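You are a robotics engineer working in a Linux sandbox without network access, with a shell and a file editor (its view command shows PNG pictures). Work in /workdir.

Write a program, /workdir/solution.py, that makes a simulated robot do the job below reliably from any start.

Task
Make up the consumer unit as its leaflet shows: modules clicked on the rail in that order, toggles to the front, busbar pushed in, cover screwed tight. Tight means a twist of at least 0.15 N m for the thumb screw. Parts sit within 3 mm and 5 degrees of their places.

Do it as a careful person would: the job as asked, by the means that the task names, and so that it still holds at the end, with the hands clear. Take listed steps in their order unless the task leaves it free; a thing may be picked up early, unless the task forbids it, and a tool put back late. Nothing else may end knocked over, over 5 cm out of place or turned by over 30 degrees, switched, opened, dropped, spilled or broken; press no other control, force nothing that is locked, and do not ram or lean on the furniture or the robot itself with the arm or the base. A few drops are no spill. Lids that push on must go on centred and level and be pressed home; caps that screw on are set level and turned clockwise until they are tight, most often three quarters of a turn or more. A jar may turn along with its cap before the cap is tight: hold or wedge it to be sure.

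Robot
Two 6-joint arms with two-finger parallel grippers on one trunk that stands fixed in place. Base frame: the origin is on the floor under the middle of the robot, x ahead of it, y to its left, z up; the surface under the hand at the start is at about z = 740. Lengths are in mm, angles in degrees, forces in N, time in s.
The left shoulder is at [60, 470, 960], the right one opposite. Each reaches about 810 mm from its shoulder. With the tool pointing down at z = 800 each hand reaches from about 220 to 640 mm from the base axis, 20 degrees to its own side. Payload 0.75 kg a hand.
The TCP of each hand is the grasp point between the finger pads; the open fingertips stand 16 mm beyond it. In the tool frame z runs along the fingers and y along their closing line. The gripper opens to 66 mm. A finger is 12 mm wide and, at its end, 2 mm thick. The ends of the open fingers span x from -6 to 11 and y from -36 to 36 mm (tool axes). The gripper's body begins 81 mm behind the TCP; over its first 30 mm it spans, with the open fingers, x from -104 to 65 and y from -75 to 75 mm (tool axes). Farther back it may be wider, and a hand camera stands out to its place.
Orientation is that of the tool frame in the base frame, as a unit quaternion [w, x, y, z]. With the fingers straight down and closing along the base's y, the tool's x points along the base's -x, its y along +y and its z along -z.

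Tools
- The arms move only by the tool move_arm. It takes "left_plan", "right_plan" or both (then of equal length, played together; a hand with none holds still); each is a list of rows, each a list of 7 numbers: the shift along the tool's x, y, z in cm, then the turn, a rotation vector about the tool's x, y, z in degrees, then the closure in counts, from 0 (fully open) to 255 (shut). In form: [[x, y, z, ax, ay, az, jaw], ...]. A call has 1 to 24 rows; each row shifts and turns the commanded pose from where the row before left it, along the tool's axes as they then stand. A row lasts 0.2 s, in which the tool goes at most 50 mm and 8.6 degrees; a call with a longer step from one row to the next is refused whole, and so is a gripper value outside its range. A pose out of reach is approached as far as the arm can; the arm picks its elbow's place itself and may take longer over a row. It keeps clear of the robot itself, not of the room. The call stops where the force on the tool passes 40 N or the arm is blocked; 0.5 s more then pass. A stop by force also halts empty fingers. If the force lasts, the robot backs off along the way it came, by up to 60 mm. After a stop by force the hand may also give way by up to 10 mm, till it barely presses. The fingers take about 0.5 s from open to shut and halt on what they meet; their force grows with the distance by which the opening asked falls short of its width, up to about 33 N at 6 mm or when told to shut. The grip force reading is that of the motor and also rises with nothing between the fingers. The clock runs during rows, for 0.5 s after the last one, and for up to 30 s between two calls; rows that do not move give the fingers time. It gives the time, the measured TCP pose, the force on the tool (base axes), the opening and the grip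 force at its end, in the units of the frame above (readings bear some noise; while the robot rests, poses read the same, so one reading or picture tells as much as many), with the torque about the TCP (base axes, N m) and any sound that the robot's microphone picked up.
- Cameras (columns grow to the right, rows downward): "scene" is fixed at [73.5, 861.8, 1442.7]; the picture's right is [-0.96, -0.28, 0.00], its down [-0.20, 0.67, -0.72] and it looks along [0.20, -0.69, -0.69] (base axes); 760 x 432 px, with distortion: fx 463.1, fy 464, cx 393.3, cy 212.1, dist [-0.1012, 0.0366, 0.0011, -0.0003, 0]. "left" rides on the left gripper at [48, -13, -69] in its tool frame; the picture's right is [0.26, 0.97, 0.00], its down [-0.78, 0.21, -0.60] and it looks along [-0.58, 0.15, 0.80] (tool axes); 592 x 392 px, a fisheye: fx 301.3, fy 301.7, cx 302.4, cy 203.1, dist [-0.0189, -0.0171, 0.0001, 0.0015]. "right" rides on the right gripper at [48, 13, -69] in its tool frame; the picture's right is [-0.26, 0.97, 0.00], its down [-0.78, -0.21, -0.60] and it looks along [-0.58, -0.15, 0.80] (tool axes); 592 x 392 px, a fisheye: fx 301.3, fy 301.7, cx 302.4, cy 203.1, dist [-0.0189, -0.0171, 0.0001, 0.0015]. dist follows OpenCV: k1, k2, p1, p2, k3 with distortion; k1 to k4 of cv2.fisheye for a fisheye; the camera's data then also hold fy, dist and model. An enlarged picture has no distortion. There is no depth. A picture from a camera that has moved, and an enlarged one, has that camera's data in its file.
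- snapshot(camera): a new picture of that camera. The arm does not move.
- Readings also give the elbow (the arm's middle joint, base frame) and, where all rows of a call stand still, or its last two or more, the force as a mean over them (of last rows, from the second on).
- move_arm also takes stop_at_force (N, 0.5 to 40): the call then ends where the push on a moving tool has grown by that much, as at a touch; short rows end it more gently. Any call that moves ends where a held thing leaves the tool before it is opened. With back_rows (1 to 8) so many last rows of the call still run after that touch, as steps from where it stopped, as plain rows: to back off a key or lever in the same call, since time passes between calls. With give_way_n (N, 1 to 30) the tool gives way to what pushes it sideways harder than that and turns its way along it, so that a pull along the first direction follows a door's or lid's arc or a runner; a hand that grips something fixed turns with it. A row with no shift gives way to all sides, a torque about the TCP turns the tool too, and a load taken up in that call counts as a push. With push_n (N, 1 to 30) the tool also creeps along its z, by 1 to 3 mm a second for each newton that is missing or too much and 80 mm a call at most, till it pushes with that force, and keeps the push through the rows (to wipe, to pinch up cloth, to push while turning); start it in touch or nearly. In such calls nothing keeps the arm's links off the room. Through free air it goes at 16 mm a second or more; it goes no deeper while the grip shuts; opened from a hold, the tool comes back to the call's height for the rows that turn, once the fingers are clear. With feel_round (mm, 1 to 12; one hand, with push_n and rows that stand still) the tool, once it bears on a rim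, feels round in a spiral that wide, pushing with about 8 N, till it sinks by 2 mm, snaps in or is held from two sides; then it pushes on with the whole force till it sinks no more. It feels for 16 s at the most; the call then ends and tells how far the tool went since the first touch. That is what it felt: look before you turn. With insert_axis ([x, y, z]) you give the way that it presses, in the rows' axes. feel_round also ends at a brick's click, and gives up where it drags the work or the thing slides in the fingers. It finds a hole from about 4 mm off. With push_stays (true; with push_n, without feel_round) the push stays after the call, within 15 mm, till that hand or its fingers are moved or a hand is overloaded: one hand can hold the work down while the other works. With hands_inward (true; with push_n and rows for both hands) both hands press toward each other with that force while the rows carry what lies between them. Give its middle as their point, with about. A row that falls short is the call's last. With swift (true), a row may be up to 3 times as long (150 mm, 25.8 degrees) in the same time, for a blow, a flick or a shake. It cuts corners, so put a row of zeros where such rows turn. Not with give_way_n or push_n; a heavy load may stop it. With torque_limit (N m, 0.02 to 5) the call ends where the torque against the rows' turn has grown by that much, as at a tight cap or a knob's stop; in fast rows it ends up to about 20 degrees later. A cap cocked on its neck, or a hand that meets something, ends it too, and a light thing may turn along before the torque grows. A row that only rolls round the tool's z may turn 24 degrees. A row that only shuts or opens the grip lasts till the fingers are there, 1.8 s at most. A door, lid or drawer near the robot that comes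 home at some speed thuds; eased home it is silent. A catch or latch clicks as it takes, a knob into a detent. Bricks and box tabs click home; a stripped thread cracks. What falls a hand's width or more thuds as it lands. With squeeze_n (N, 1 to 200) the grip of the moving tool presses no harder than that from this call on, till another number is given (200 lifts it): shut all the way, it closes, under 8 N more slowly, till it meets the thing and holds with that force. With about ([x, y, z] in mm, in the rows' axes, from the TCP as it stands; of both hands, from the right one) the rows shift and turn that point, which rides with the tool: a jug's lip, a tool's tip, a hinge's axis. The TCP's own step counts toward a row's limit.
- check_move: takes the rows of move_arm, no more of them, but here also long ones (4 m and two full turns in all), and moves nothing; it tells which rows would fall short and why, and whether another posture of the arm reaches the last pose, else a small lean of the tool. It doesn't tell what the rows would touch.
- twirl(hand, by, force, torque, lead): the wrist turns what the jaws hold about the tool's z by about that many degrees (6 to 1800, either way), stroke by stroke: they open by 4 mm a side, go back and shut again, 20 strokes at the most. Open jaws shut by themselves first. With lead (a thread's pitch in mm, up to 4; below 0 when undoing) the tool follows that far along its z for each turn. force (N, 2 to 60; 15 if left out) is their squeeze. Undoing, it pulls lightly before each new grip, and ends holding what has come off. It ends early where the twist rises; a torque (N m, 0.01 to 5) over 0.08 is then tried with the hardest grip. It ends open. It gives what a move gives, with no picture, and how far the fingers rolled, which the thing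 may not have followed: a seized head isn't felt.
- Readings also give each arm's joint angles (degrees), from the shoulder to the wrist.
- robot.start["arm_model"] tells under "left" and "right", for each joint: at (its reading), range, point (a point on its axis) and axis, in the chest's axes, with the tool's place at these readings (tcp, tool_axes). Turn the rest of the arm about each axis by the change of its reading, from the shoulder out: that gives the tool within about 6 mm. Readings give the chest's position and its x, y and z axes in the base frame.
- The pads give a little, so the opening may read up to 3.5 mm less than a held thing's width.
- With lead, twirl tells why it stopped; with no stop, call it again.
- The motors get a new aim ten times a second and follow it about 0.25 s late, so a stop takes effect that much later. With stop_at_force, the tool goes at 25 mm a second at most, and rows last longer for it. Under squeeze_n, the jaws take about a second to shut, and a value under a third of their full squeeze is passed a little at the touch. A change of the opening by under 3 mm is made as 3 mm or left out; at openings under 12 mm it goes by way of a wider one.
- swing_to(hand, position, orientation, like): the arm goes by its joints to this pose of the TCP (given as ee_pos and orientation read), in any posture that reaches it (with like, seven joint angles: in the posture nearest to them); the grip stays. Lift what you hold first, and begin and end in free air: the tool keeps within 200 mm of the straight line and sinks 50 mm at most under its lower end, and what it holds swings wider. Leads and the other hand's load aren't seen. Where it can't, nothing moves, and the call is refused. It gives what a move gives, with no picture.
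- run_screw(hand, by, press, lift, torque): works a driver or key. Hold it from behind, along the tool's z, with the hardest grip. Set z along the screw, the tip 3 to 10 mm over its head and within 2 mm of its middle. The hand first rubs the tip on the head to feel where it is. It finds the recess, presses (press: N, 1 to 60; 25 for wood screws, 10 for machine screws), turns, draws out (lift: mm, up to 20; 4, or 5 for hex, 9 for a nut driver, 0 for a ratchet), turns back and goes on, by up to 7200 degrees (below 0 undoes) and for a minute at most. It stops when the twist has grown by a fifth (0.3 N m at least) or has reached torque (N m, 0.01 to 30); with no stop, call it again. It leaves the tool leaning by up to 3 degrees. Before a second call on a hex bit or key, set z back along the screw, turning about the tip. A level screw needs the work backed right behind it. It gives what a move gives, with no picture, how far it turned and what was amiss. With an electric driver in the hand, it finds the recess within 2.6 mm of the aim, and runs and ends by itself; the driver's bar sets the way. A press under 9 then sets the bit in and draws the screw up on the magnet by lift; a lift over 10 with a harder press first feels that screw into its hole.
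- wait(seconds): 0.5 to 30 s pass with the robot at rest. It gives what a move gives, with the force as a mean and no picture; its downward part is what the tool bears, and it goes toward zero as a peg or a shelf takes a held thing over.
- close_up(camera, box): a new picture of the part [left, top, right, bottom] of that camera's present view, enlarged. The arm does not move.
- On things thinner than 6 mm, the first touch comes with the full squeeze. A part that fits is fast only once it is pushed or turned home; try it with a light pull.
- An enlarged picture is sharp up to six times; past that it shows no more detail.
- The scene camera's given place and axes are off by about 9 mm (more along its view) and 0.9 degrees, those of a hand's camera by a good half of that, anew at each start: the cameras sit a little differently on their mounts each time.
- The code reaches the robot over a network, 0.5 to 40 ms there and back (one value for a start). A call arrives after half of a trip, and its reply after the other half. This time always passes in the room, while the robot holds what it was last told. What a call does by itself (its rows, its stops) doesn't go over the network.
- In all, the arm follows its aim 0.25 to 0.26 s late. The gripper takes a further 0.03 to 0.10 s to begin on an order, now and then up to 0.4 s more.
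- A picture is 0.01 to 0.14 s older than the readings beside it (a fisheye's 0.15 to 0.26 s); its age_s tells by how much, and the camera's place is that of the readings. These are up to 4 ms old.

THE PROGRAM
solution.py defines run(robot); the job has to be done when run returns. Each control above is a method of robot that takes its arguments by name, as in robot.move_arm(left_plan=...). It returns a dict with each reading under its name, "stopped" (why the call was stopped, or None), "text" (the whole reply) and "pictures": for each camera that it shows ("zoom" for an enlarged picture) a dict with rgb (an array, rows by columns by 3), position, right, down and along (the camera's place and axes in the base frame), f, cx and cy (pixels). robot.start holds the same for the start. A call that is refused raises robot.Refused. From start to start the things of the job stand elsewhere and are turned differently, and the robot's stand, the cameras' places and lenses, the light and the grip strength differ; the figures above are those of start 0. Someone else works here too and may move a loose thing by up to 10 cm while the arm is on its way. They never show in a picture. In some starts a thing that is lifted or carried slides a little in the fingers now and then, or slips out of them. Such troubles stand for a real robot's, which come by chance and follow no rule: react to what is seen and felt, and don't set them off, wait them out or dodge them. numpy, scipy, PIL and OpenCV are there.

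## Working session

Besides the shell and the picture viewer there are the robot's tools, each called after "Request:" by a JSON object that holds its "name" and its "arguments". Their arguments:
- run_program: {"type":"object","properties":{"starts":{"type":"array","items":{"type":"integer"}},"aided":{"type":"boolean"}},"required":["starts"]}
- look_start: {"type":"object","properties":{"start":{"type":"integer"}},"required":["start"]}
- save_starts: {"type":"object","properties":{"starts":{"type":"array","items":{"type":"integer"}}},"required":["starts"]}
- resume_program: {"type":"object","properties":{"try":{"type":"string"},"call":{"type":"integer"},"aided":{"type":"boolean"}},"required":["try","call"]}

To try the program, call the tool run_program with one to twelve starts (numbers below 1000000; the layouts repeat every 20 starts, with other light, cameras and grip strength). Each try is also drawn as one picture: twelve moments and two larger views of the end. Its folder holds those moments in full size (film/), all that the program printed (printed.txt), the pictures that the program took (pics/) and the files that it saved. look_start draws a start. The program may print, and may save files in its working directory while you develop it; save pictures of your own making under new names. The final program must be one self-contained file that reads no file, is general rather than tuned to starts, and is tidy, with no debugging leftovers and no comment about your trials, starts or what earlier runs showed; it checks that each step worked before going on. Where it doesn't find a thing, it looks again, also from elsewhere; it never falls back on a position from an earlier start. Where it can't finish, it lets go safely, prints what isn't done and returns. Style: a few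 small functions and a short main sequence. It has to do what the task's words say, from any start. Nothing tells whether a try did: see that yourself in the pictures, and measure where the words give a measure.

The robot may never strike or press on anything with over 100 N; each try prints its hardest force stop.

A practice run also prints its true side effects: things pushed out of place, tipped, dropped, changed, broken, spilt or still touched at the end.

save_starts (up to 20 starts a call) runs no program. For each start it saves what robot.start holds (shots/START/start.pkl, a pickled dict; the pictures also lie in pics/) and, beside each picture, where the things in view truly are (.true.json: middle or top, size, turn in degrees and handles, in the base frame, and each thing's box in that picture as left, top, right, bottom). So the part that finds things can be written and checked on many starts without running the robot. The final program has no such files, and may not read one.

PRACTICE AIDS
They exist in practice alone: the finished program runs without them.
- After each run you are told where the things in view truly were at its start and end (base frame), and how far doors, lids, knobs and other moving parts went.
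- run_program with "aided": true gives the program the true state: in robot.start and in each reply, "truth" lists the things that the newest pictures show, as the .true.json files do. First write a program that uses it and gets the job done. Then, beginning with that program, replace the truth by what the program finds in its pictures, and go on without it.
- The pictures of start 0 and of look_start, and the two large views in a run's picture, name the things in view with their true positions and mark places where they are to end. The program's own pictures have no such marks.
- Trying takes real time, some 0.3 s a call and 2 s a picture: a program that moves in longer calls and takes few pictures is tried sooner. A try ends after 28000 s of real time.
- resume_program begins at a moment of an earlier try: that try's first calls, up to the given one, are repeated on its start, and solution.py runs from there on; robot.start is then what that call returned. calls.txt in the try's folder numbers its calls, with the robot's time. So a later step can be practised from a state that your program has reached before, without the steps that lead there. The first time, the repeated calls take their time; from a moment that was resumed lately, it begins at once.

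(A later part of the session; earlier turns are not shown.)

```bash
cd /workdir; cat runs/034_start0/dev.log | cut -c1-200 | grep -v "^cal\|^found" | head -330
```

```text
spot 240 0.96 [307.64 165.23 747.49   1.24   0.14 -87.08] 1
offsets [-0.    0.18 -0.22  0.5  -0.17 -3.95] flange [ 1.11 -0.39  0.78 -0.05 -0.13  0.02] worst 1.6 unit [303.44 161.48 747.36   0.     0.   -91.01]
STEP 0 find the parts
offsets [ 0.19  0.07 -0.21 -1.15  0.89  3.  ] flange [ 0.67  0.23 -0.31  0.14 -0.07  0.01] worst 1.4 unit [303.49 162.14 747.36   0.     0.   -91.1 ]
board [(np.float64(0.8), array([-0.21, 29.9 ,  0.1 ])), (np.float64(0.61), array([-63.64,  29.81,   0.11])), (np.float64(0.61), array([51.71, 30.06,  0.1 ])), (np.float64(0.8), array([-0.1 , 29.89,  0
CHECKPOINT 1 call 51
STEP 1 click the red module on
TAKE red right [405.16 -28.85 747.36  -0.    -0.   -91.28] tool z [ 0. -0. -1.] (44.8, 62, 0, True) t 78.3
  refind red 0.86 [-0.61 -0.95  0.15 -0.22  0.13  0.08] 1
  settled [ 0.36  0.16  0.45  0.05 -0.04  0.1 ]
  held red 0.85 [-0.62 -1.46 -0.93  0.35 -0.08  0.06] w 44.6 2
  grip vs plan [-0.45  0.02  0.56 -0.09  0.24  0.16]
 put down [180.   7.   0.  -0.  -0. -90.] 12.01073679285681
 above [ 0.69 -0.13  9.89  0.11 -0.04  0.17] 117.7
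 touch [ 0.06  0.08  3.21  0.12 -0.09  0.06] [-4.2, -6.6, 2.2] 119.6
TAKE red left [338.24 -16.82 747.36   0.    -0.   179.06] tool z [ 0.  0. -1.] (44.8, 62, 0, True) t 122.8
  refind red 0.84 [-0.15  0.7  -0.21 -0.11  0.14  0.25] 3
  settled [ 0.27  0.7  -0.52  0.02 -0.16  0.21]
  held red 0.72 [-0.2   1.02 -2.37  0.28  0.12  0.1 ] w 44.6 4
  grip vs plan [ 0.29  0.33 -3.37 -0.35  0.24  0.03]
  held red 0.84 [ 0.16  0.07  0.2  -0.06 -0.29  0.18] w 44.6 5
  refind unit 0.93 [-0.49 -1.12  0.38 -0.07  0.13 -0.09] 6
 off [ 3.78 -1.75 88.9  -0.12 -0.01 -0.44]
  held red 0.79 [ 0.01 -0.01 -0.04 -0.02  0.    0.03] w 44.6 7
  refind unit 0.92 [ 0.05  0.16  0.77  0.03 -0.13 -0.12] 8
 off [ 6.39  2.33 28.9  -0.23 -0.34  0.16]
  held red 0.82 [-0.02  0.01  0.1  -0.02  0.   -0.04] w 44.6 9
  refind unit 0.89 [ 0.71 -0.17  0.17  0.01 -0.02  0.29] 10
 off [ 0.12  0.97 12.15  0.22 -0.34 -0.66]
 touch [ 0.2   1.25  9.88  0.35 -0.31 -0.74] [0.6, -3.4, 5.2] 158.6
 slid [ 1.48  1.18  1.04  0.43 -0.21 -0.08] [4.4, -3.5, 11.0]
 press 8 [ 0.76  0.34 -0.62  0.52 -0.29 -0.08] [3.2, -0.6, 11.8] snap
CHECKPOINT 2 call 92
STEP 2 click the black module on
TAKE black right [268.89 -76.73 747.36  -0.    -0.   -91.3 ] tool z [ 0. -0. -1.] (44.8, 62, 0, True) t 167.5
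  refind black 0.82 [ 0.45 -0.15  0.26 -0.02 -0.09  0.02] 11
  settled [-0.46 -0.15 -1.74 -0.14 -0.05 -0.13]
  held black 0.86 [ 0.7   0.15 -0.37  0.08 -0.18 -0.06] w 44.6 12
  grip vs plan [-0.12 -0.07 -1.92  0.03 -0.19 -0.23]
 put down [180.   7.   0.  -0.  -0. -90.] 12.020684193911258
 above [ 1.14  0.02  7.56 -0.14 -0.17 -0.  ] 195.8
 touch [ 1.34 -0.08  3.66 -0.14 -0.28  0.  ] [1.7, 0.7, 3.0] 197.8
TAKE black left [337.11 -19.6  747.36  -0.     0.   179.  ] tool z [-0. -0. -1.] (44.8, 62, 0, True) t 200.9
  refind black 0.85 [-0.78 -0.54  1.17 -0.37  0.13  0.3 ] 13
  settled [ 0.09  0.37 -1.81  0.14 -0.16 -0.  ]
  held black 0.73 [ 0.19  0.85 -1.74 -0.06  0.03  0.4 ] w 44.6 14
  grip vs plan [ 0.63  0.27 -4.3   0.02 -0.16  0.47]
  held black 0.83 [ 0.18  0.09  0.49 -0.04 -0.02  0.03] w 44.6 15
  refind unit 0.93 [-0.99 -0.1  -1.07  0.01  0.15 -0.17] 16
 off [ 4.4   0.47 89.75  0.26 -0.48 -0.12]
  held black 0.79 [-0.04 -0.14  0.07  0.07 -0.04  0.05] w 44.6 17
  refind unit 0.91 [ 0.47 -0.37  1.31 -0.   -0.1  -0.09] 18
 off [ 4.38  3.31 29.34  0.04 -0.32  0.34]
  held black 0.81 [-0.05 -0.04 -0.13  0.02 -0.07 -0.03] w 44.6 19
  refind unit 0.91 [-0.15  0.13 -0.02  0.02 -0.09  0.05] 20
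 off [ 0.18  1.41 11.63 -0.01  0.06 -0.11]
 touch [ 0.25  1.42  8.95 -0.08  0.12 -0.25] [0.3, -2.4, 3.6] 231.7
 slid [ 0.73  1.65  0.94  0.27 -0.35 -0.05] [3.4, -4.5, 7.5]
 press 8 [ 1.25  1.55 -0.3   0.43 -0.64 -0.02] [4.2, -4.1, 14.5] 
 press 12 [ 0.71  1.   -1.38  0.51 -0.7  -0.01] [1.6, 1.2, 15.8] snap
CHECKPOINT 3 call 132
STEP 3 click the blue module on
TAKE blue right [ 402.95 -139.62  747.36   -0.     -0.    -91.33] tool z [ 0. -0. -1.] (44.8, 62, 0, True) t 241.1
  refind blue 0.82 [0.16 0.83 1.45 0.28 0.02 0.16] 21
  settled [ 0.43 -0.62 -0.03 -0.17  0.01  0.01]
  held blue 0.84 [ 0.08 -0.41 -0.63  0.11  0.28  0.05] w 44.3 22
  grip vs plan [ 0.75  0.03 -1.18 -0.28  0.27  0.02]
 put down [ 200. -123.    0.   -0.   -0.  -90.] 10.57844536644738
 above [ 0.37  1.76  8.78  0.4  -0.07 -0.07] 269.5
 touch [ 0.05  1.83  4.87  0.39 -0.07 -0.1 ] [1.1, 2.3, 4.0] 271.5
TAKE blue left [207.9  -36.51 747.36  -0.    -0.   178.82] tool z [ 0. -0. -1.] (44.8, 62, 0, True) t 274.6
  refind blue 0.81 [-0.5  -0.5   0.71 -0.25  0.35  0.06] 23
  settled [ 0.05  0.49 -1.96  0.27 -0.2   0.11]
  held blue 0.75 [ 0.24  0.7  -2.19  0.61  0.06 -0.1 ] w 44.3 24
  grip vs plan [ 0.41  0.51 -4.25 -0.94  0.23  0.01]
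  held blue 0.86 [ 0.06  0.14  0.49 -0.14 -0.17  0.1 ] w 44.3 25
  refind unit 0.93 [ 0.49  0.46 -0.93  0.    0.08 -0.02] 26
 off [ 9.9  -3.46 90.58 -0.68 -0.46 -0.51]
  held blue 0.85 [-0.08 -0.08 -0.04  0.12 -0.09  0.07] w 44.3 27
  refind unit 0.90 [ 0.4  -1.05  0.29 -0.04 -0.17  0.31] 28
 off [ 4.17  2.53 27.72  0.03 -0.35 -0.06]
  held blue 0.84 [-0.06  0.01  0.17 -0.06  0.03 -0.05] w 44.3 29
  refind unit 0.88 [-0.12  0.68  0.91  0.11  0.11 -0.17] 30
 off [ 0.69  2.06 11.6  -0.05 -0.24  0.44]
 touch [ 0.86  1.7   8.62 -0.04 -0.25  0.39] [3.9, -1.8, 4.9] 309.4
 slid [ 1.39  1.03  0.59  0.36 -0.15  0.2 ] [3.6, -2.9, 5.1]
 press 8 [ 0.61  0.49 -1.54  0.51 -0.27  0.11] [-1.6, 2.9, 8.5] snap
CHECKPOINT 4 call 173
STEP 4 click the yellow module on
TAKE yellow right [ 401.44 -234.37  747.36   -0.     -0.    -91.13] tool z [ 0. -0. -1.] (44.8, 62, 0, True) t 317.9
  refind yellow 0.81 [ 0.16  0.5   1.06  0.25 -0.03 -0.1 ] 31
  settled [-0.57  0.45 -0.21  0.33 -0.09 -0.22]
  held yellow 0.84 [ 0.11 -0.03 -1.76  0.78  0.28  0.23] w 44.3 32
  grip vs plan [ 0.07  0.18 -2.61 -0.73  0.51 -0.27]
 put down [ 200. -123.    0.   -0.   -0.  -90.] 10.582580178110078
 above [ 0.85  2.55 10.2   0.49 -0.27  0.26] 347.5
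 touch [0.   0.48 5.65 0.12 0.06 0.31] [0.8, 3.8, 5.0] 349.4
TAKE yellow left [207.13 -36.67 747.36   0.    -0.   179.19] tool z [ 0.  0. -1.] (44.8, 62, 0, True) t 352.6
  refind yellow 0.82 [-1.01 -0.8   0.98 -0.22  0.33  0.05] 33
  settled [-0.77 -0.34 -0.79  0.13  0.09 -0.01]
  held yellow 0.77 [-0.04 -0.48 -1.55  0.36  0.05  0.32] w 44.3 34
  grip vs plan [ 1.23  0.42 -2.31 -0.48 -0.04  0.31]
  held yellow 0.86 [ 0.01  0.13  0.51 -0.06 -0.19  0.09] w 44.3 35
  refind unit 0.94 [-0.12 -0.02 -1.27 -0.01  0.05 -0.19] 36
 off [ 6.01  0.85 90.3  -0.16 -0.45 -0.08]
  held yellow 0.84 [-0.03 -0.05  0.02  0.02 -0.01  0.01] w 44.3 37
  refind unit 0.90 [-0.04 -0.1   1.   -0.08 -0.03  0.14] 38
 off [ 4.42  3.21 28.88  0.45 -0.26  0.08]
  held yellow 0.81 [ 0.01 -0.1  -0.03  0.12 -0.    0.01] w 44.3 39
  refind unit 0.87 [-0.32 -0.13  0.31 -0.03 -0.03 -0.02] 40
 off [-0.35  1.29 11.85 -0.33  0.36  0.01]
 touch [-0.39  1.4   8.45 -0.42  0.46  0.03] [1.9, -2.0, 5.6] 386.4
 slid [ 1.46  1.9  -0.04  0.65 -1.02  0.33] [4.8, -4.8, 9.5]
 press 8 [ 1.31  1.75 -0.19  0.64 -1.    0.33] [2.7, -4.5, 11.9] 
 press 12 [ 1.37  1.8  -0.19  0.65 -1.02  0.33] [3.5, -3.1, 15.5] 
 press 16 [ 1.12  1.59 -0.8   0.68 -1.05  0.34] [-7.3, 9.4, 14.7] snap
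CHECKPOINT 5 call 216
STEP 5 click the blue module on
TAKE blue right [ 266.69 -187.01  747.36   -0.     -0.    -91.25] tool z [ 0. -0. -1.] (44.8, 62, 0, True) t 396.7
  refind blue 0.82 [ 1.77  1.25  1.73  0.34 -0.19  0.02] 41
  settled [-0.98  0.73  0.1   0.02  0.1  -0.07]
  held blue 0.84 [ 1.17  1.01 -0.03  0.05  0.34 -0.01] w 44.3 42
  grip vs plan [-1.21  0.03 -0.19 -0.18  0.27 -0.05]
 put down [ 200. -123.    0.   -0.   -0.  -90.] 10.584764175504395
 above [-0.38  1.62  9.18  0.39  0.03  0.21] 426.7
 touch [-0.32  1.55  4.27  0.38  0.04  0.23] [0.7, 1.4, 3.1] 428.7
TAKE blue left [206.79 -35.49 747.36   0.    -0.   179.25] tool z [ 0.  0. -1.] (44.8, 62, 0, True) t 431.8
  refind blue 0.68 [-1.12 -0.7   1.61 -0.32  0.3   0.28] 43
  settled [-0.1  -0.35 -0.44 -0.33  0.05  0.06]
  held blue 0.76 [ 0.21 -0.84 -1.61  0.57 -0.05  0.06] w 44.3 44
  grip vs plan [-0.44  0.35 -2.75 -0.08 -0.04  0.21]
  held blue 0.87 [ 0.07  0.12  0.24 -0.12 -0.23  0.04] w 44.3 45
  refind unit 0.94 [ 0.34  0.56 -1.12  0.05  0.05 -0.09] 46
 off [ 6.16 -2.38 89.96 -0.32 -0.11 -0.14]
  held blue 0.80 [ 0.01 -0.05  0.04  0.05  0.05  0.01] w 44.3 47
  refind unit 0.91 [-0.47 -1.15  0.9  -0.14 -0.01  0.11] 48
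 off [ 4.17  2.9  29.53  0.13 -0.39 -0.01]
  held blue 0.82 [-0.04  0.02  0.03  0.03 -0.03 -0.03] w 44.3 49
  refind unit 0.88 [ 0.77  0.71  0.28 -0.05 -0.03 -0.03] 50
 off [-0.17  1.85 11.27  0.06  0.46  0.19]
 touch [-0.02  1.88  8.07  0.07  0.6   0.14] [2.1, -2.2, 3.6] 462.7
 slid [ 2.54  0.79  0.72  0.5  -0.76  0.1 ] [5.5, -5.6, 8.6]
 press 8 [ 2.58  0.82  0.39  0.54 -0.81  0.1 ] [-1.8, 2.0, 11.5] 
 press 12 [ 2.13  0.46 -0.28  0.5  -0.76  0.1 ] [-1.2, 2.8, 14.1] snap
CHECKPOINT 6 call 256
STEP 6 click the green module on
TAKE green right [403.92 -88.84 747.36  -0.    -0.   -91.14] tool z [ 0. -0. -1.] (44.8, 62, 0, True) t 472.1
  refind green 0.85 [ 0.02 -0.03  1.22  0.37  0.08 -0.04] 51
  settled [-0.42  1.14 -0.14  0.11  0.24 -0.03]
  held green 0.84 [ 0.24 -0.08 -0.56  0.34  0.36  0.06] w 44.3 52
  grip vs plan [-0.59  0.17 -1.33 -0.54  0.51 -0.02]
 put down [ 200. -123.    0.   -0.   -0.  -90.] 10.587234001587092
 above [ 0.81  0.83  6.61  0.26 -0.2  -0.07] 500.6
 touch [ 1.6   0.2   2.6   0.14 -0.32 -0.05] [-0.8, -2.0, 2.5] 502.5
TAKE green left [206.85 -37.74 747.36  -0.    -0.   178.96] tool z [ 0. -0. -1.] (44.8, 62, 0, True) t 506.1
  refind green 0.67 [-0.74 -0.44  1.54 -0.32  0.2   0.21] 53
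  settled [-0.11  0.04  2.43  0.14  0.32  0.24]
  held green 0.76 [ 0.58  0.6  -2.34  0.35  0.07  0.1 ] w 44.3 54
  grip vs plan [-0.26  0.36 -0.92 -0.59 -0.36  0.35]
  held green 0.85 [ 0.18  0.17  0.44 -0.09 -0.01  0.11] w 44.3 55
  refind unit 0.93 [-0.08  0.25 -1.32  0.07 -0.03 -0.03] 56
 off [ 8.52 -1.06 91.61 -0.62 -0.32 -0.05]
  held green 0.86 [-0.1  -0.09 -0.17  0.06 -0.16 -0.16] w 44.3 57
  refind unit 0.91 [-0.64 -0.72  0.87 -0.05  0.07  0.05] 58
 off [ 4.51  1.56 28.08  0.08 -0.33 -0.19]
  held green 0.85 [-0.06  0.01  0.1   0.01 -0.    0.03] w 44.3 59
  refind unit 0.89 [ 0.46 -0.03  0.52 -0.03 -0.05 -0.01] 60
 off [-0.65  1.43 11.46  0.27  0.04 -0.03]
 touch [-0.71  1.22  7.65  0.13  0.17 -0.01] [1.7, -1.2, 4.3] 536.9
 slid [ 1.4   0.63  0.69 -0.05 -0.45 -0.01] [6.5, -7.9, 5.2]
 press 8 [ 1.27  0.54  0.13 -0.01 -0.48 -0.  ] [6.0, -7.2, 11.0] 
 press 12 [ 1.07  0.44 -0.69  0.15 -0.67  0.06] [3.4, -4.5, 11.4] 
 press 16 [ 0.8   0.36 -1.48  0.3  -0.83  0.08] [6.9, -7.8, 17.4] snap
CHECKPOINT 7 call 296
STEP 7 click the yellow module on
TAKE yellow left [270.13 -15.88 747.36  -0.    -0.   -91.31] tool z [ 0. -0. -1.] (44.8, 62, 0, True) t 547.6
  refind yellow 0.80 [-0.16 -1.32  1.18  0.29  0.18  0.25] 61
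  settled [-0.56  0.18 -0.67  0.31  0.04 -0.18]
  held yellow 0.80 [ 1.92  0.88 -2.09  0.28  0.69  0.05] w 44.3 62
  grip vs plan [-1.27  0.42 -3.25 -0.49  0.94 -0.08]
  held yellow 0.83 [ 0.04 -0.05  0.31  0.14  0.17  0.1 ] w 44.3 63
  refind unit 0.91 [-0.32  0.35 -1.19  0.03  0.03  0.09] 64
 off [ 7.89  0.44 88.76  0.31 -0.79 -0.03]
  held yellow 0.84 [-0.03 -0.07 -0.21 -0.02 -0.11 -0.08] w 44.3 65
  refind unit 0.90 [-0.06 -0.51  1.04 -0.04 -0.02 -0.06] 66
 off [ 5.02  1.29 30.13 -0.15 -0.19 -0.03]
  held yellow 0.83 [-0.08 -0.05  0.09  0.11 -0.03  0.04] w 44.3 67
  refind unit 0.87 [ 0.13 -0.21  0.   -0.    0.02 -0.09] 68
 off [-0.87  1.04  9.38  0.11  0.22 -0.05]
 touch [-1.24  1.52  6.78  0.16  0.37  0.05] [2.5, -3.9, 4.9] 572.0
 slid [ 0.92  1.36  0.9   0.04 -0.33  0.07] [4.6, -5.5, 3.5]
 press 8 [ 0.48  1.05 -0.53  0.14 -0.47  0.08] [4.9, -4.0, 10.3] 
 press 12 [ 0.12  0.92 -1.32  0.3  -0.64  0.1 ] [5.7, -5.7, 14.7] snap
CHECKPOINT 8 call 318
STEP 8 click the green module on
TAKE green right [ 267.71 -136.88  747.36   -0.     -0.    -91.33] tool z [ 0. -0. -1.] (44.8, 62, 0, True) t 581.8
  refind green 0.84 [ 0.56 -0.18  0.55  0.2  -0.09  0.22] 69
  settled [ 1.1   0.39 -0.83  0.1   0.16 -0.24]
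  held green 0.80 [ 0.61 -1.75 -0.72 -0.09  0.29  0.23] w 44.3 70
  grip vs plan [-1.93  0.07  0.18  0.21  0.79 -0.22]
 put down [ 240. -123.    0.   -0.   -0.  -90.] 10.592065201384365
 above [ 0.59  0.94  9.05  0.21  0.01 -0.24] 611.2
 touch [ 0.36  0.8   4.64  0.2   0.01 -0.23] [1.0, 2.6, 4.4] 613.1
TAKE green left [206.34 -76.82 747.36  -0.    -0.   178.69] tool z [ 0. -0. -1.] (44.8, 62, 0, True) t 616.5
  refind green 0.66 [-0.34 -0.35  1.78 -0.36  0.16  0.26] 71
  settled [-0.42 -1.    0.51 -0.15 -0.02  0.07]
  held green 0.75 [ 0.51 -0.96 -0.88 -0.2   0.13  0.22] w 44.3 72
  grip vs plan [-0.28  0.23 -0.38  0.49  0.17  0.29]
  held green 0.86 [ 0.05  0.06  0.52 -0.   -0.14 -0.04] w 44.3 73
  refind unit 0.92 [ 0.02  0.66 -0.92 -0.   -0.03  0.03] 74
 off [ 6.34 -0.36 90.84 -0.43 -0.09 -0.65]
  held green 0.86 [-0.02 -0.1  -0.14  0.06 -0.08  0.03] w 44.3 75
  refind unit 0.90 [ 0.22 -0.52  0.84 -0.04 -0.02 -0.05] 76
 off [ 3.94  1.28 29.02  0.05 -0.16 -0.06]
  held green 0.87 [-0.05 -0.01 -0.11 -0.02 -0.09 -0.02] w 44.3 77
  refind unit 0.87 [-0.1  -0.    0.29  0.01  0.01  0.11] 78
 off [-0.84  2.53 10.66 -0.21  0.25  0.08]
 touch [-0.81  3.26  7.24 -0.12  0.35  0.01] [1.2, -3.4, 4.0] 651.2
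 slid [ 2.75  4.15  4.3   0.44 -0.64  0.27] [9.8, -12.8, 1.6]
 press 8 [ 2.89  3.82  4.02  0.76 -0.87  0.49] [6.4, -6.8, 8.7] 
 press 12 [ 3.07  3.63  4.13  0.93 -1.03  0.65] [5.2, -6.6, 10.4] 
 press 16 [ 3.02  3.58  4.15  1.07 -1.23  0.75] [8.5, -9.4, 16.9] 
 press 20 [ 3.02  3.58  4.16  1.13 -1.33  0.78] [4.0, -3.7, 19.2] 
 press 24 [ 3.3   3.91  3.77  1.28 -1.49  0.79] [7.8, -9.2, 25.8] 
 press 28 [ 3.77  4.93  2.7   1.55 -1.88  0.88] [5.3, -5.0, 25.8] 
  held green 0.82 [-2.01  2.07 -0.84 -2.12 -1.93 -0.11] w 44.6 79
  refind unit 0.90 [ 0.24  1.87 -1.54  0.11 -0.01  0.08] 80
 off [ 4.56  2.31 38.42 -1.33  0.62  0.06]
  held green 0.87 [-0.    0.04 -0.35 -0.14 -0.15 -0.03] w 44.6 81
  refind unit 0.89 [ 0.15 -1.61  1.32 -0.12 -0.03 -0.09] 82
 off [ 0.33  1.47 13.07  0.12 -0.24  0.1 ]
 touch [ 0.59  1.82  9.57  0.23 -0.14  0.01] [1.7, -2.8, 4.7] 672.0
 slid [ 2.91  1.41  0.87  0.33 -0.57 -0.26] [4.9, -8.3, 6.9]
 press 8 [ 3.25  0.85 -0.58  0.42 -0.77 -0.2 ] [2.2, -2.8, 9.8] 
 press 12 [ 2.62  0.39 -1.41  0.42 -0.73  0.26] [3.0, -0.6, 16.0] snap
CHECKPOINT 9 call 372
STEP 9 click the blank module on
TAKE blank right [ 402.17 -189.3   747.36    0.     -0.    -91.02] tool z [ 0.  0. -1.] (44.8, 62, 0, True) t 681.5
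  refind blank 0.85 [ 0.29  0.43  1.79  0.38  0.07 -0.17] 83
  settled [ 0.05 -0.44  0.71 -0.03  0.15  0.  ]
  held blank 0.93 [ 0.39 -0.36  0.44  0.63  0.54  0.24] w 43.7 84
  grip vs plan [ 0.85  0.37  0.65 -0.74  0.37  0.07]
 put down [ 240. -123.    0.   -0.   -0.  -90.] 10.594920420461358
 above [ 1.85 -0.01  7.21 -0.16 -0.2  -0.2 ] 710.1
 touch [ 0.73  0.7   4.3  -0.07  0.04 -0.21] [-0.9, 0.8, 4.5] 712.1
TAKE blank left [207.04 -77.15 747.36  -0.     0.   178.76] tool z [-0. -0. -1.] (44.8, 62, 0, True) t 715.4
  refind blank 0.72 [-0.24 -1.17  1.09 -0.42  0.36  0.12] 85
  settled [ 0.49  0.99 -0.94  0.35 -0.18 -0.05]
  held blank 0.82 [ 0.8   0.63 -2.52  0.19  0.38 -0.12] w 43.7 86
  grip vs plan [-1.21  0.24 -4.03 -0.37  0.66 -0.17]
  held blank 0.91 [-0.21  0.04  1.1  -0.09 -0.63  0.04] w 43.7 87
  refind unit 0.91 [-0.36  0.38 -0.93  0.06  0.02 -0.05] 88
 off [ 4.42 -2.3  88.24 -0.32 -0.   -0.15]
  held blank 0.88 [-0.    0.01  0.17 -0.21  0.09 -0.17] w 43.7 89
  refind unit 0.89 [-0.11 -0.75  0.89 -0.11  0.01 -0.04] 90
 off [ 3.87  1.52 29.02 -0.18 -0.04  0.32]
  held blank 0.85 [ 0.04  0.01  0.01 -0.09  0.07 -0.1 ] w 43.7 91
  refind unit 0.88 [ 0.21  0.18  0.19  0.02 -0.03  0.08] 92
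 off [-0.17  2.06 13.73  0.   -0.25  0.11]
 touch [-0.27  2.32 10.38 -0.04 -0.15  0.13] [1.9, -4.1, 5.0] 745.0
 slid [ 0.75  0.35  2.89  0.28 -0.63  0.25] [5.5, -8.9, 7.3]
 press 8 [ 0.42  0.13  1.28  0.4  -0.8   0.25] [5.7, -8.6, 12.1] 
 press 12 [ 0.44  0.15  1.02  0.42 -0.83  0.25] [2.7, -4.3, 13.8] 
 press 16 [ 0.88  0.45 -0.68  0.61 -1.12  0.23] [3.9, -7.4, 16.5] 
 press 20 [ 1.6   0.54 -1.46  0.61 -1.42  0.2 ] [1.6, -4.4, 21.4] snap
CHECKPOINT 10 call 414
STEP 10 push the busbar in
TAKE busbar left [449.28 190.56 747.36   0.    -0.   -91.  ] tool z [ 0.  0. -1.] (13.5, 42, 0.0, True) t 756.2
  refind busbar 0.66 [-1.61 -2.44 -2.31  0.18 -0.2  -0.11] 93
  settled [-0.98  0.29 -0.05 -0.04 -0.14 -0.1 ]
  held busbar 0.80 [ 0.07 -0.85 -3.03  2.02  0.95  1.5 ] w 13.0 94
  grip vs plan [-0.69 -0.68 -3.5   2.1  -0.94  0.8 ]
  held busbar 0.90 [-0.13 -0.18  0.09  0.35 -0.2   0.04] w 13.0 95
  refind unit 0.81 [-0.74 -0.73 -0.73  0.11  0.15 -0.18] 96
 off [-0.23  2.42 73.65  0.18 -0.11  0.16]
  held busbar 0.87 [ 0.16  0.1  -0.57 -0.1  -0.2  -0.34] w 13.0 97
  refind unit 0.80 [ 0.32 -0.39  0.96  0.02  0.13  0.  ] 98
 off [-1.13  1.28 35.54  0.54 -0.5   0.71]
  held busbar 0.87 [-0.09 -0.17 -0.93 -0.6  -0.77  0.05] w 13.0 99
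  refind unit 0.81 [ 0.21 -0.35  0.08 -0.13  0.03  0.28] 100
 off [-0.87 -0.86 11.1   0.63 -0.26 -0.16]
 settled [-0.52  0.27  6.77 -0.29  0.16 -0.07] 791.4
 touch [-0.2   0.75  4.66 -0.34  0.1   0.07] [-3.5, 7.4, 4.3] 793.1
  held busbar 0.85 [-0.05 -0.17 -0.36  0.03 -0.19 -0.03] w 12.7 101
  refind unit 0.83 [-1.22  0.92 -0.79 -0.04 -0.1  -0.13] 102
 off [ 1.41  1.2   5.85 -0.41 -0.12  0.16]
 settled [-0.87  0.04  7.33 -0.01  0.02  0.3 ] 801.3
 touch [-0.14  0.4   7.36  0.12 -0.15  0.4 ] [0.0, -0.4, -5.2] 803.0
  held busbar 0.90 [ 0.05  0.03  0.07 -0.04 -0.3  -0.15] w 12.7 103
  refind unit 0.81 [-0.19  0.57 -0.74  0.11  0.12  0.05] 104
 off [ 1.12 -0.33  7.92  0.29 -0.64  0.44]
 settled [0.53 0.39 8.03 0.04 0.03 0.36] 808.0
 touch [0.76 0.55 4.87 0.03 0.05 0.38] [0.9, -2.6, 4.8] 809.8
  held busbar 0.83 [-0.24 -0.51 -1.24 -0.61 -0.23  0.29] w 12.7 105
  refind unit 0.84 [ 0.46 -1.13  0.5  -0.15 -0.04 -0.04] 106
 off [ 0.51 -1.02  5.63  0.63 -0.13  0.08]
 settled [ 0.1   0.61  7.02 -0.08  0.16  0.14] 815.1
 touch [ 1.27  1.63  5.22 -0.08  0.16  0.18] [-3.8, 7.1, 3.5] 816.8
  held busbar 0.85 [ 0.05 -0.1  -0.55 -0.16 -0.86  0.12] w 12.7 107
  refind unit 0.83 [-0.23 -0.44  0.67 -0.03 -0.05  0.01] 108
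 off [ 1.64  1.04  5.16  0.12 -0.75 -0.03]
 settled [ 0.47  0.25  8.58 -0.06  0.07 -0.2 ] 821.5
 touch [ 1.51  0.2   6.35 -0.01 -0.01 -0.31] [-4.1, 8.8, 5.1] 823.3
  held busbar 0.85 [-0.16 -0.03  0.22 -0.07  0.46 -0.06] w 12.7 109
  refind unit 0.82 [ 0.29  1.33 -0.86  0.01  0.01  0.07] 110
 off [ 3.43 -0.68  6.97  0.08  0.31 -0.35]
TROUBLE the busbar would not lie straight 826.9
  held busbar 0.84 [ 0.17  0.4   1.48  1.1  -0.28 -0.13] w 12.7 111
  refind unit 0.81 [-0.13 -0.01 -0.68  0.2   0.05 -0.24] 112
 off [ 0.89  0.64 72.93 -0.74 -0.74  0.43]
  held busbar 0.88 [ 0.24  0.23  0.49  0.29  1.08 -0.43] w 12.7 113
  refind unit 0.79 [ 0.69 -1.08  1.47  0.05  0.09  0.05] 114
 off [-1.93  0.36 34.09 -0.28  0.57  0.59]
  held busbar 0.85 [-0.13 -0.07 -0.67 -0.58 -0.32 -0.  ] w 12.7 115
  refind unit 0.81 [-0.06 -0.32  0.48 -0.2   0.01  0.18] 116
 off [ 0.61 -0.46 14.02  0.83  0.1  -0.26]
 settled [ 1.85 -0.17  8.34  0.27 -0.25 -0.06] 845.9
 touch [ 1.85 -0.16  7.79  0.24 -0.19 -0.06] [-1.6, 4.6, 4.9] 847.6
  held busbar 0.84 [-0.02 -0.28 -0.81  0.08 -0.84  0.25] w 12.7 117
  refind unit 0.79 [-0.4   1.18 -0.76 -0.   -0.12 -0.02] 118
 off [ 3.47 -0.55  9.31  0.16 -1.11 -0.33]
 settled [ 0.29  0.08  6.57  0.09 -0.18 -0.08] 852.8
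 touch [-0.04 -0.14  4.16  0.07 -0.18 -0.14] [0.5, -1.5, 6.2] 854.5
  held busbar 0.86 [-0.08 -0.33 -0.73 -0.73 -0.37  0.37] w 12.7 119
  refind unit 0.84 [ 0.1  -1.5   0.98 -0.11 -0.04  0.  ] 120
 off [-0.68 -1.23  3.87  0.78 -0.55 -0.48]
  refind unit 0.80 [-0.34  1.72 -2.73  0.29 -0.04 -0.03] 121
  refind busbar 0.72 [ 0.46  1.51 -1.23 -2.1   0.44  1.53] 122
 bar [ 16.87 -51.87  35.17   0.38  -2.89   1.26] tip [ 20.53 -67.08  74.74] [2.3, -2.7, 7.2]
TROUBLE the busbar lies askew 865.4
```

```bash
cd /workdir; cat runs/034_start0/dev.log | cut -c1-200 | grep -v "^cal\|^found" | tail -n +331; echo ======; grep -n "push_n" runs/034_start0/calls.log | cut -c1-330 | sed -n '1,6p;30,40p'
```

```text
  refind unit 0.83 [-1.98 -0.08  0.04  0.12  0.15 -0.14] 123
  refind busbar 0.75 [-2.32  0.55 -2.22 -0.15  0.03  0.08] 124
 bar [ 15.95 -52.42  30.77  -1.01   1.09   0.61] tip [ 14.19 -69.89  67.53] [1.5, -2.0, 4.9]
  refind unit 0.86 [ 0.62 -2.2   2.19 -0.25 -0.04  0.17] 125
  refind busbar 0.77 [ 0.95 -2.4   0.46 -0.89 -1.26  0.28] 126
 bar [ 16.12 -52.1   29.     0.22   0.47   0.73] tip [ 15.53 -66.32  33.7 ] [-3.6, 9.0, 5.3]
  refind unit 0.80 [-0.83  0.46 -0.62  0.12  0.15 -0.26] 127
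  refind busbar 0.75 [-0.21  2.49 -1.27  0.06 -1.24 -0.16] 128
 bar [ 16.13 -50.33  29.26   1.39  -0.04   0.1 ] tip [ 20.12 -58.44  34.93] [-4.1, 9.8, 1.6]
  refind unit 0.73 [ 0.16  0.06 -0.15 -0.15 -0.12 -0.03] 129
  refind busbar 0.80 [ 0.8   2.42 -0.68 -0.08 -0.84 -0.05] 130
 bar [ 15.73 -41.05  29.53   0.72   0.08  -0.02] tip [ 17.91 -48.97  35.69] [-5.2, 10.4, 1.6]
  refind unit 0.76 [ 0.23 -0.2   0.17 -0.1  -0.15  0.03] 131
  refind busbar 0.95 [-0.21  1.75 -0.03  0.03  0.04 -0.27] 132
 bar [ 16.1  -33.41  29.86  -0.2    0.13  -0.3 ] tip [ 18.36 -40.85  36.63] [-12.3, -1.4, -5.0]
CHECKPOINT 11 call 516
STEP 11 put the cover on
TAKE cover left [316.93 447.52 747.36   0.    -0.   -90.9 ] tool z [ 0.  0. -1.] (10, 30, 0, True) t 944.2
  refind cover 0.84 [-0.97 -0.92 -1.15  0.34  0.32 -0.32] 133
  settled [ 0.76  0.12 -0.33  0.05  0.17 -0.14]
  held cover 0.84 [-2.13  0.94  0.34 -0.72 -0.72  0.44] w 11.6 134
  grip vs plan [-0.15 -1.56 -1.59 -0.78 -0.96  0.24]
  held cover 0.83 [ 1.18 -0.27 -0.09  0.35  1.47 -0.11] w 11.6 135
  refind unit 0.86 [ 1.23  1.76 -1.12 -0.04  0.01 -0.18] 136
 off [-3.45 -0.65 79.64 -1.16  1.36  0.37]
  held cover 0.84 [-0.05  0.01 -0.04  0.01 -0.06 -0.03] w 11.6 137
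  refind unit 0.81 [ 0.6  -2.64 -0.    0.08  0.08  0.06] 138
 off [-2.65 -0.28 52.65  0.31 -0.03 -0.14]
  held cover 0.84 [-0.02  0.03 -0.12 -0.01  0.03  0.03] w 11.6 139
  refind unit 0.84 [ 0.11  0.42  0.63 -0.05 -0.12  0.09] 140
 off [ 1.16  0.74 31.47 -0.51 -0.16  0.16]
 settled [-0.17  0.51 22.55  0.04  0.19  0.06] 975.7
 touch [-0.07  0.32 21.04  0.04  0.19  0.06] [1.9, -0.7, 3.0] 977.4
  held cover 0.87 [-0.04  0.07 -0.29  0.04  0.07  0.03] w 11.6 141
  refind unit 0.82 [-0.18 -0.1   0.29 -0.13 -0.08 -0.02] 142
 off [-0.55  0.59 21.11 -0.13  0.18  0.1 ]
 slid [-0.16 -1.53 18.06  0.03  0.06  0.05] [9.9, -7.2, -4.9]
  held cover 0.91 [-0.27  0.35  0.43 -0.49 -0.61 -0.03] w 11.6 143
  refind unit 0.86 [ 0.48 -0.73 -0.18 -0.12 -0.13 -0.1 ] 144
 off [-1.09 -1.93 17.73  0.54  0.66  0.17]
======
38:64 119.6 move_arm {'right_plan': 7, 'push_n': 1, 'insert_axis': [-0.0036687528067830704, -0.02205212012737717, 0.9997500908980858]} [336.8, -15.2, 815.6] F [-4.2, -6.6, 2.2] M [-0.34, 0.12, 0.01] w 44.6 33.4 
56:87 158.6 move_arm {'left_plan': 6, 'push_n': 1, 'insert_axis': [-0.0007993738156451276, 0.00016518410272618327, 0.9999996668578022]} [319.6, 245.3, 834.9] F [0.6, -3.4, 5.2] M [0.34, 0.22, -0.07] w 44.6 33.3 
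57:88 163.4 move_arm {'left_plan': 21, 'push_n': 2, 'insert_axis': [-5.3896810427567727e-05, 0.002827469322695364, 0.9999960012481866]} [319.4, 243.9, 826.1] F [4.4, -3.5, 11.0] M [0.46, 0.64, -0.04] w 44.6 33.1 
73:106 197.8 move_arm {'right_plan': 7, 'push_n': 1, 'insert_axis': [-0.01581413497586192, -0.01815616978054521, 0.9997100912934036]} [336.0, -17.1, 812.6] F [1.7, 0.7, 3.0] M [-0.23, 0.24, 0.02] w 44.6 32.5 
88:126 231.7 move_arm {'left_plan': 6, 'push_n': 1, 'insert_axis': [0.0017286719915488467, 0.00131341589072432, 0.9999976433131446]} [319.3, 207.9, 833.5] F [0.3, -2.4, 3.6] M [0.32, 0.23, -0.04] w 44.6 33.5 
89:127 236.1 move_arm {'left_plan': 19, 'push_n': 2, 'insert_axis': [0.0028273389898311294, 6.785744488988494e-05, 0.9999960007668053]} [319.3, 208.1, 825.5] F [3.4, -4.5, 7.5] M [0.58, 0.57, -0.08] w 44.6 33.0 
347:440 803.0 move_arm {'left_plan': 6, 'push_n': 1, 'insert_axis': [-0.0060967662554664405, -0.03270479544531495, 0.9994464596946185]} [251.1, 132.3, 805.5] F [0.0, -0.4, -5.2] M [0.35, 0.11, -0.01] w 12.7 32.5 
351:445 809.8 move_arm {'left_plan': 6, 'push_n': 1, 'insert_axis': [-0.016062699839827867, -0.03159628962512705, 0.999371634656388]} [251.0, 132.5, 801.0] F [0.9, -2.6, 4.8] M [0.3, 0.22, 0.06] w 12.7 33.0 
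355:450 816.8 move_arm {'left_plan': 6, 'push_n': 1, 'insert_axis': [-0.019193950189320907, -0.020367672682671874, 0.9996082983777305]} [253.8, 131.0, 800.8] F [-3.8, 7.1, 3.5] M [0.31, 0.26, 0.05] w 12.7 33.3 
358:454 823.3 move_arm {'left_plan': 6, 'push_n': 1, 'insert_axis': [-0.03345334438545426, -0.017865723995453373, 0.9992805860495572]} [251.6, 129.8, 801.9] F [-4.1, 8.8, 5.1] M [0.35, 0.24, 0.0] w 12.7 32.8 
369:469 847.6 move_arm {'left_plan': 6, 'push_n': 1, 'insert_axis': [-0.010520749235914392, -0.03420585025371534, 0.9993594316580673]} [251.1, 129.6, 805.6] F [-1.6, 4.6, 4.9] M [0.34, 0.21, 0.01] w 12.7 33.2 
373:474 854.5 move_arm {'left_plan': 6, 'push_n': 1, 'insert_axis': [-0.028837423212122116, -0.03329703724929679, 0.9990293841188574]} [250.9, 133.8, 799.4] F [0.5, -1.5, 6.2] M [0.34, 0.22, 0.1] w 12.7 32.9 
412:533 977.4 move_arm {'left_plan': 6, 'push_n': 1, 'insert_axis': [0.00990342224626687, 0.004227659641196254, 0.999942022880212]} [310.2, 279.8, 850.4] F [1.9, -0.7, 3.0] M [0.59, 0.31, 0.03] w 11.6 32.8 
413:535 981.5 move_arm {'left_plan': 4, 'push_n': 2, 'insert_axis': [0.009249746384116093, 0.005753528583877598, 0.9999406677901767]} [307.9, 280.0, 847.0] F [9.9, -7.2, -4.9] M [0.66, 0.32, 0.03] w 11.6 32.5 
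```

```bash
cd /workdir; cat runs/034_start9/dev.log | cut -c1-200 | grep -v "^cal\|^found\|^  held\|refind unit\|settled \[" | awk '/STEP 1 /,/STEP 4 /' | head -90; echo ...;  cat runs/034_start9/dev.log | cut -c1-200 | awk '/STEP 10 /,0' | grep -v "refind unit"
```

```text
STEP 1 click the red module on
ROOM blank right [491.88 -89.19 748.33  -0.     0.   -92.41] tool z [-0. -0. -1.] (44.8, 62, 0.0, False)
  refind blank 0.83 [-1.01  1.02  0.32  0.25  0.18  0.3 ] 1
  grip vs plan [ 2.77  0.01 -1.95  0.19 -0.53  0.39]
 put down [ 220. -123.    0.   -0.   -0.  -90.] 10.338038789373664
 above [-0.7   0.35  7.55  0.25 -0.1  -0.05] 134.7
 touch [-1.25  0.78  3.77  0.3   0.04 -0.07] [5.2, 12.9, 10.4] 136.6
TAKE red right [608.03 -63.83 756.78  -2.62 -75.46  -3.2 ] tool z [ 0.35 -0.   -0.94] (44.8, 62, 2, False) t 140.3
  refind red 0.88 [-3.19  0.27  0.41 -0.49  0.8   0.12] 3
  grip vs plan [-0.63 -0.12  2.01 -0.2  -0.61 -0.44]
 put down [240.   7.   0.  -0.  -0. -90.] 14.5862515556751
 above [-2.59  3.23 12.39  0.62  0.58  0.15] 167.3
 touch [-1.98  1.49  4.06  0.29  0.28  0.3 ] [-0.3, -0.3, 2.4] 169.2
TAKE red left [422.89  22.85 748.33   0.    -0.   177.21] tool z [ 0.  0. -1.] (44.8, 62, 0, True) t 172.5
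  refind red 0.88 [-7.02 -4.98 -0.96 -0.19  0.06 -0.97] 5
  grip vs plan [-0.11  0.36  0.98 -0.09  0.22  0.21]
 off [ 7.57  1.37 91.88  0.03 -0.94 -0.62]
 off [ 6.56  1.4  29.56  0.09 -0.24  0.26]
 off [-0.88 -1.23  7.67 -0.87  0.32 -0.27]
 touch [-1.9  -1.09  5.09 -0.99  0.42 -0.24] [-5.4, 1.3, 2.4] 205.8
 slid [-0.5   1.47  0.2   0.44 -0.03 -0.21] [2.3, -0.7, 8.6]
 press 8 [-0.23  1.16 -0.32  0.53 -0.14 -0.1 ] [-2.3, 1.7, 11.0] 
 press 12 [-0.74  1.14 -1.5   0.71 -0.19  0.08] [3.5, 2.2, 17.1] snap
CHECKPOINT 2 call 113
STEP 2 click the black module on
TAKE black left [509.08  63.57 748.33  -0.    -0.   -93.11] tool z [-0.02 -0.37 -0.93] (44.8, 62, 1, False) t 215.9
  refind black 0.93 [ 0.01  1.01 -0.98 -0.03 -0.46  0.01] 13
  grip vs plan [ 0.75  0.32 -2.19  0.09  0.12 -0.06]
 put down [-160.  107.    0.   -0.   -0.  -90.] 10.239889132003052
 above [-0.85 -1.1   7.06 -0.24  0.01 -0.11] 237.5
 touch [-0.88 -2.12  3.81 -0.54  0.03 -0.1 ] [-6.4, 1.2, 2.3] 239.4
TAKE black left [541.8  415.87 748.33  -0.     0.   176.62] tool z [-0. -0. -1.] (44.8, 62, 0, True) t 243.0
  refind black 0.86 [-0.67  0.01 -1.25 -0.19  0.21 -0.13] 15
  grip vs plan [ 2.14  0.44 -3.85  0.06 -0.4  -0.01]
 off [ 4.57  1.66 88.66  0.15  0.42  0.38]
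 off [ 4.15  2.77 29.24  0.12  0.18  0.18]
 off [ 0.47  1.34 11.22 -0.11 -0.07 -0.13]
 touch [-0.07  2.12  9.13 -0.02 -0.01 -0.17] [2.7, 0.4, 3.8] 268.2
 slid [ 1.24  1.32  0.32  0.47  0.05 -0.17] [3.2, -0.7, 7.1]
 press 8 [ 1.13  1.24 -0.87  0.9  -0.1  -0.15] [3.9, -0.7, 12.9] 
 press 12 [ 1.31  1.84 -1.26  1.14 -0.17 -0.06] [2.4, -1.4, 18.3] 
 press 16 [ 1.57  2.   -1.64  1.72 -0.39 -0.03] [5.2, -0.6, 21.9] 
 press 20 [ 1.54  1.94 -1.63  1.81 -0.43  0.02] [2.1, 0.5, 25.7] 
 press 24 [ 1.62  2.14 -1.61  2.15 -0.57  0.1 ] [2.5, 0.5, 31.8] 
 press 28 [ 1.87  2.43 -1.6   2.53 -0.68  0.17] [4.7, -1.4, 38.9] 
 off [ 4.27  4.5  34.51  0.94 -0.38  0.31]
 off [ 1.15  0.73  9.63 -0.27  0.1  -0.22]
 touch [ 0.39  1.2   6.94 -0.23  0.18 -0.24] [1.3, -1.5, 3.4] 287.9
 slid [-0.8   1.22  0.65  0.47 -0.18  0.08] [5.8, -1.3, 8.3]
 press 8 [-0.8   1.02 -0.62  0.66 -0.26 -0.12] [3.5, -0.8, 14.9] 
 press 12 [-1.12  0.35 -1.53  0.79 -0.32 -0.11] [6.8, -0.1, 18.3] snap
CHECKPOINT 3 call 165
STEP 3 click the blue module on
TAKE blue right [485.83 -46.59 748.33  -0.    -0.   -92.34] tool z [ 0.02  0.37 -0.93] (44.8, 62, 1, False) t 297.2
  refind blue 0.44 [ 6.38 -4.45  0.22  0.44  0.13 -0.49] 27
TROUBLE the blue part is not where it was 309.1
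TAKE blue right [485.9  -47.73 751.14  12.78  -1.4  -90.25] tool z [ 0.02  0.22 -0.97] (44.8, 62, 0, True) t 428.8
  refind blue 0.66 [ 5.55  8.61 -2.37  1.24  2.48 -1.25] 28
  grip vs plan [ 0.23  0.48 -4.6  -1.5  -3.15  0.21]
 put down [ 320. -123.    0.   -0.   -0.  -90.] 10.490335422819916
 above [-1.26  0.48  9.   -0.    0.07  0.05] 469.4
 touch [-0.97  1.15  4.62 -0.03 -0.03  0.03] [1.1, 3.5, 4.7] 471.3
TAKE blue left [288.55 -51.52 748.33   0.     0.   176.87] tool z [-0.  0. -1.] (44.8, 62, 0, True) t 475.7
  refind blue 0.84 [-7.69 -2.47 -2.11 -0.03  0.14 -0.99] 30
  grip vs plan [-2.81  0.3   0.94  0.01  0.14  0.29]
 off [ 8.15 -3.79 81.73 -0.45 -0.68 -0.09]
 off [ 1.09  0.98 27.67 -0.4  -0.01  0.07]
 off [ 2.16  2.21 12.23  0.02 -0.18  0.22]
 touch [ 1.72  1.97  9.22 -0.02 -0.09  0.27] [0.5, 0.2, 4.7] 505.8
 slid [-0.27  1.41  0.54  0.97  0.15 -0.16] [4.3, -2.1, 9.9]
 press 8 [-0.29  1.26  0.47  0.96  0.16 -0.16] [-2.2, 2.2, 11.0] 
 press 12 [-0.29  1.26  0.47  0.96  0.16 -0.16] [-4.0, 2.7, 13.5] 
 press 16 [-0.38  0.76 -0.    0.92  0.14 -0.18] [-0.5, 2.5, 17.7] snap
CHECKPOINT 4 call 262
STEP 4 click the yellow module on
...
STEP 10 push the busbar in
TAKE busbar left [522.87 290.66 748.33  -0.    -0.   -83.53] tool z [ 0. -0. -1.] (13.5, 25, 3.0, True) t 976.7
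  refind busbar 0.71 [ 1.61 -1.76 -1.4   0.26  0.29  0.11] 114
  settled [-0.43 -0.02  0.84  0.11  0.13 -0.02]
  held busbar 0.81 [-0.39 -0.09 -2.8   1.42  0.8  -0.04] w 12.9 115
  grip vs plan [ 0.04 -0.47 -2.6   1.52 -0.8  -0.12]
  held busbar 0.83 [-0.08 -0.05  0.41  0.26  0.7  -0.06] w 12.9 116
 off [-2.47 -0.96 76.15  0.26  0.66  0.42]
  held busbar 0.88 [-0.07 -0.01 -0.79 -0.08 -0.35 -0.01] w 12.9 118
 off [ 2.05  1.7  35.79  0.46 -0.43  0.16]
  held busbar 0.83 [-0.03  0.   -0.4  -0.38 -0.44  0.03] w 12.9 120
 off [-0.6  -0.31 13.29  0.53 -0.66 -0.31]
 settled [ 0.38  0.41  7.8   0.24 -0.19 -0.  ] 1015.0
 touch [ 0.52  0.79  7.27  0.5  -0.4   0.07] [7.8, -8.0, -3.6] 1016.7
  held busbar 0.88 [-0.17 -0.13 -0.16  0.51 -0.38  0.09] w 12.9 122
 off [ 1.55  1.97  8.53  0.1  -0.86 -0.01]
 settled [-0.41 -0.86  8.3   0.    0.02 -0.04] 1024.7
 touch [ 0.68 -0.19  8.28  0.24 -0.2  -0.03] [-3.8, 3.2, 4.6] 1026.4
  held busbar 0.80 [-0.01 -0.03 -0.03 -0.03  0.04  0.03] w 12.9 124
 off [ 2.35  0.75  7.8   0.43 -0.13 -0.05]
 settled [ 0.71 -0.59  7.57 -0.18  0.04  0.  ] 1031.0
 touch [ 0.33 -0.9   5.11 -0.31  0.19  0.12] [-0.1, -1.5, 4.8] 1032.7
  held busbar 0.84 [ 0.2   0.08  0.5  -0.01  0.15 -0.03] w 12.9 126
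 off [-0.17 -0.09  3.56 -0.24  0.29  0.06]
  refind busbar 0.72 [ 1.54  0.39 -1.23 -1.31  0.04 -0.45] 129
 bar [ 17.52 -50.1   33.44  -0.27  -1.13  -0.49] tip [ 19.99 -66.05  75.  ] [0.9, -1.5, 6.1]
  refind busbar 0.73 [-0.42  0.71 -1.09 -0.82 -1.4   0.03] 131
 bar [ 17.41 -49.73  31.47   1.18  -1.97  -0.48] tip [ 19.81 -60.49  34.65] [0.7, -0.3, -8.0]
  refind busbar 0.79 [ 0.18  0.75 -1.14  0.32 -1.2  -0.11] 133
 bar [ 16.81 -48.17  29.82   1.22   0.41  -0.01] tip [ 16.87 -56.39  36.08] [-7.5, 6.0, 4.2]
  refind busbar 0.84 [ 1.72  0.29  0.75 -0.21 -1.07 -0.03] 135
 bar [ 17.06 -39.86  29.3    0.86  -0.03  -0.08] tip [ 17.43 -47.88  35.15] [-8.5, 7.0, 2.7]
  refind busbar 0.95 [-0.8   0.91 -0.45  0.11  0.05 -0.32] 137
 bar [ 17.29 -33.4   29.81  -0.02   0.11  -0.31] tip [ 17.85 -40.95  35.63] [-9.2, -0.7, -7.0]
CHECKPOINT 11 call 596
STEP 11 put the cover on
TAKE cover left [422.36 544.27 748.33  -0.    -0.   -93.06] tool z [ 0. -0. -1.] (10, 30, 0, True) t 1069.3
  refind cover 0.85 [ 0.5  -0.96  0.39  0.11  0.19 -0.02] 138
  settled [-0.5  -0.53  0.11 -0.16 -0.01 -0.34]
  held cover 0.77 [-1.64 -1.8   2.35  1.36 -0.2   0.12] w 11.5 139
  grip vs plan [ 0.2  -1.86 -0.82 -0.25  1.2  -0.21]
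  held cover 0.84 [-0.   -0.31  0.31  0.24 -0.05  0.13] w 11.5 140
 off [-2.05  0.46 84.29  0.56  0.64  0.24]
  held cover 0.83 [-0.13 -0.22 -0.1   0.13 -0.08 -0.02] w 11.5 142
 off [-0.46  0.58 51.84  0.3   0.63 -0.22]
  held cover 0.84 [-0.06  0.    0.05  0.08 -0.07  0.01] w 11.5 144
 off [-1.49 -0.2  31.76  0.3  -0.09  0.31]
 settled [ 0.29  0.62 21.86 -0.19 -0.26 -0.35] 1103.9
 touch [ 1.07  1.53 19.25 -0.07 -0.37 -0.35] [-3.2, 2.9, 0.5] 1105.6
  held cover 0.87 [-0.07 -0.24  0.02  0.11 -0.07 -0.01] w 11.5 146
 off [ 1.74  2.08 18.79  0.09 -0.6  -0.09]
 slid [-0.04  1.13 11.71  0.14 -0.01  0.13] [2.0, -1.7, 2.6]
  held cover 0.84 [-0.08  0.04 -0.52 -0.11 -0.12 -0.04] w 11.5 148
 off [ 0.38  0.08 12.02  0.39  0.05  0.04]
```

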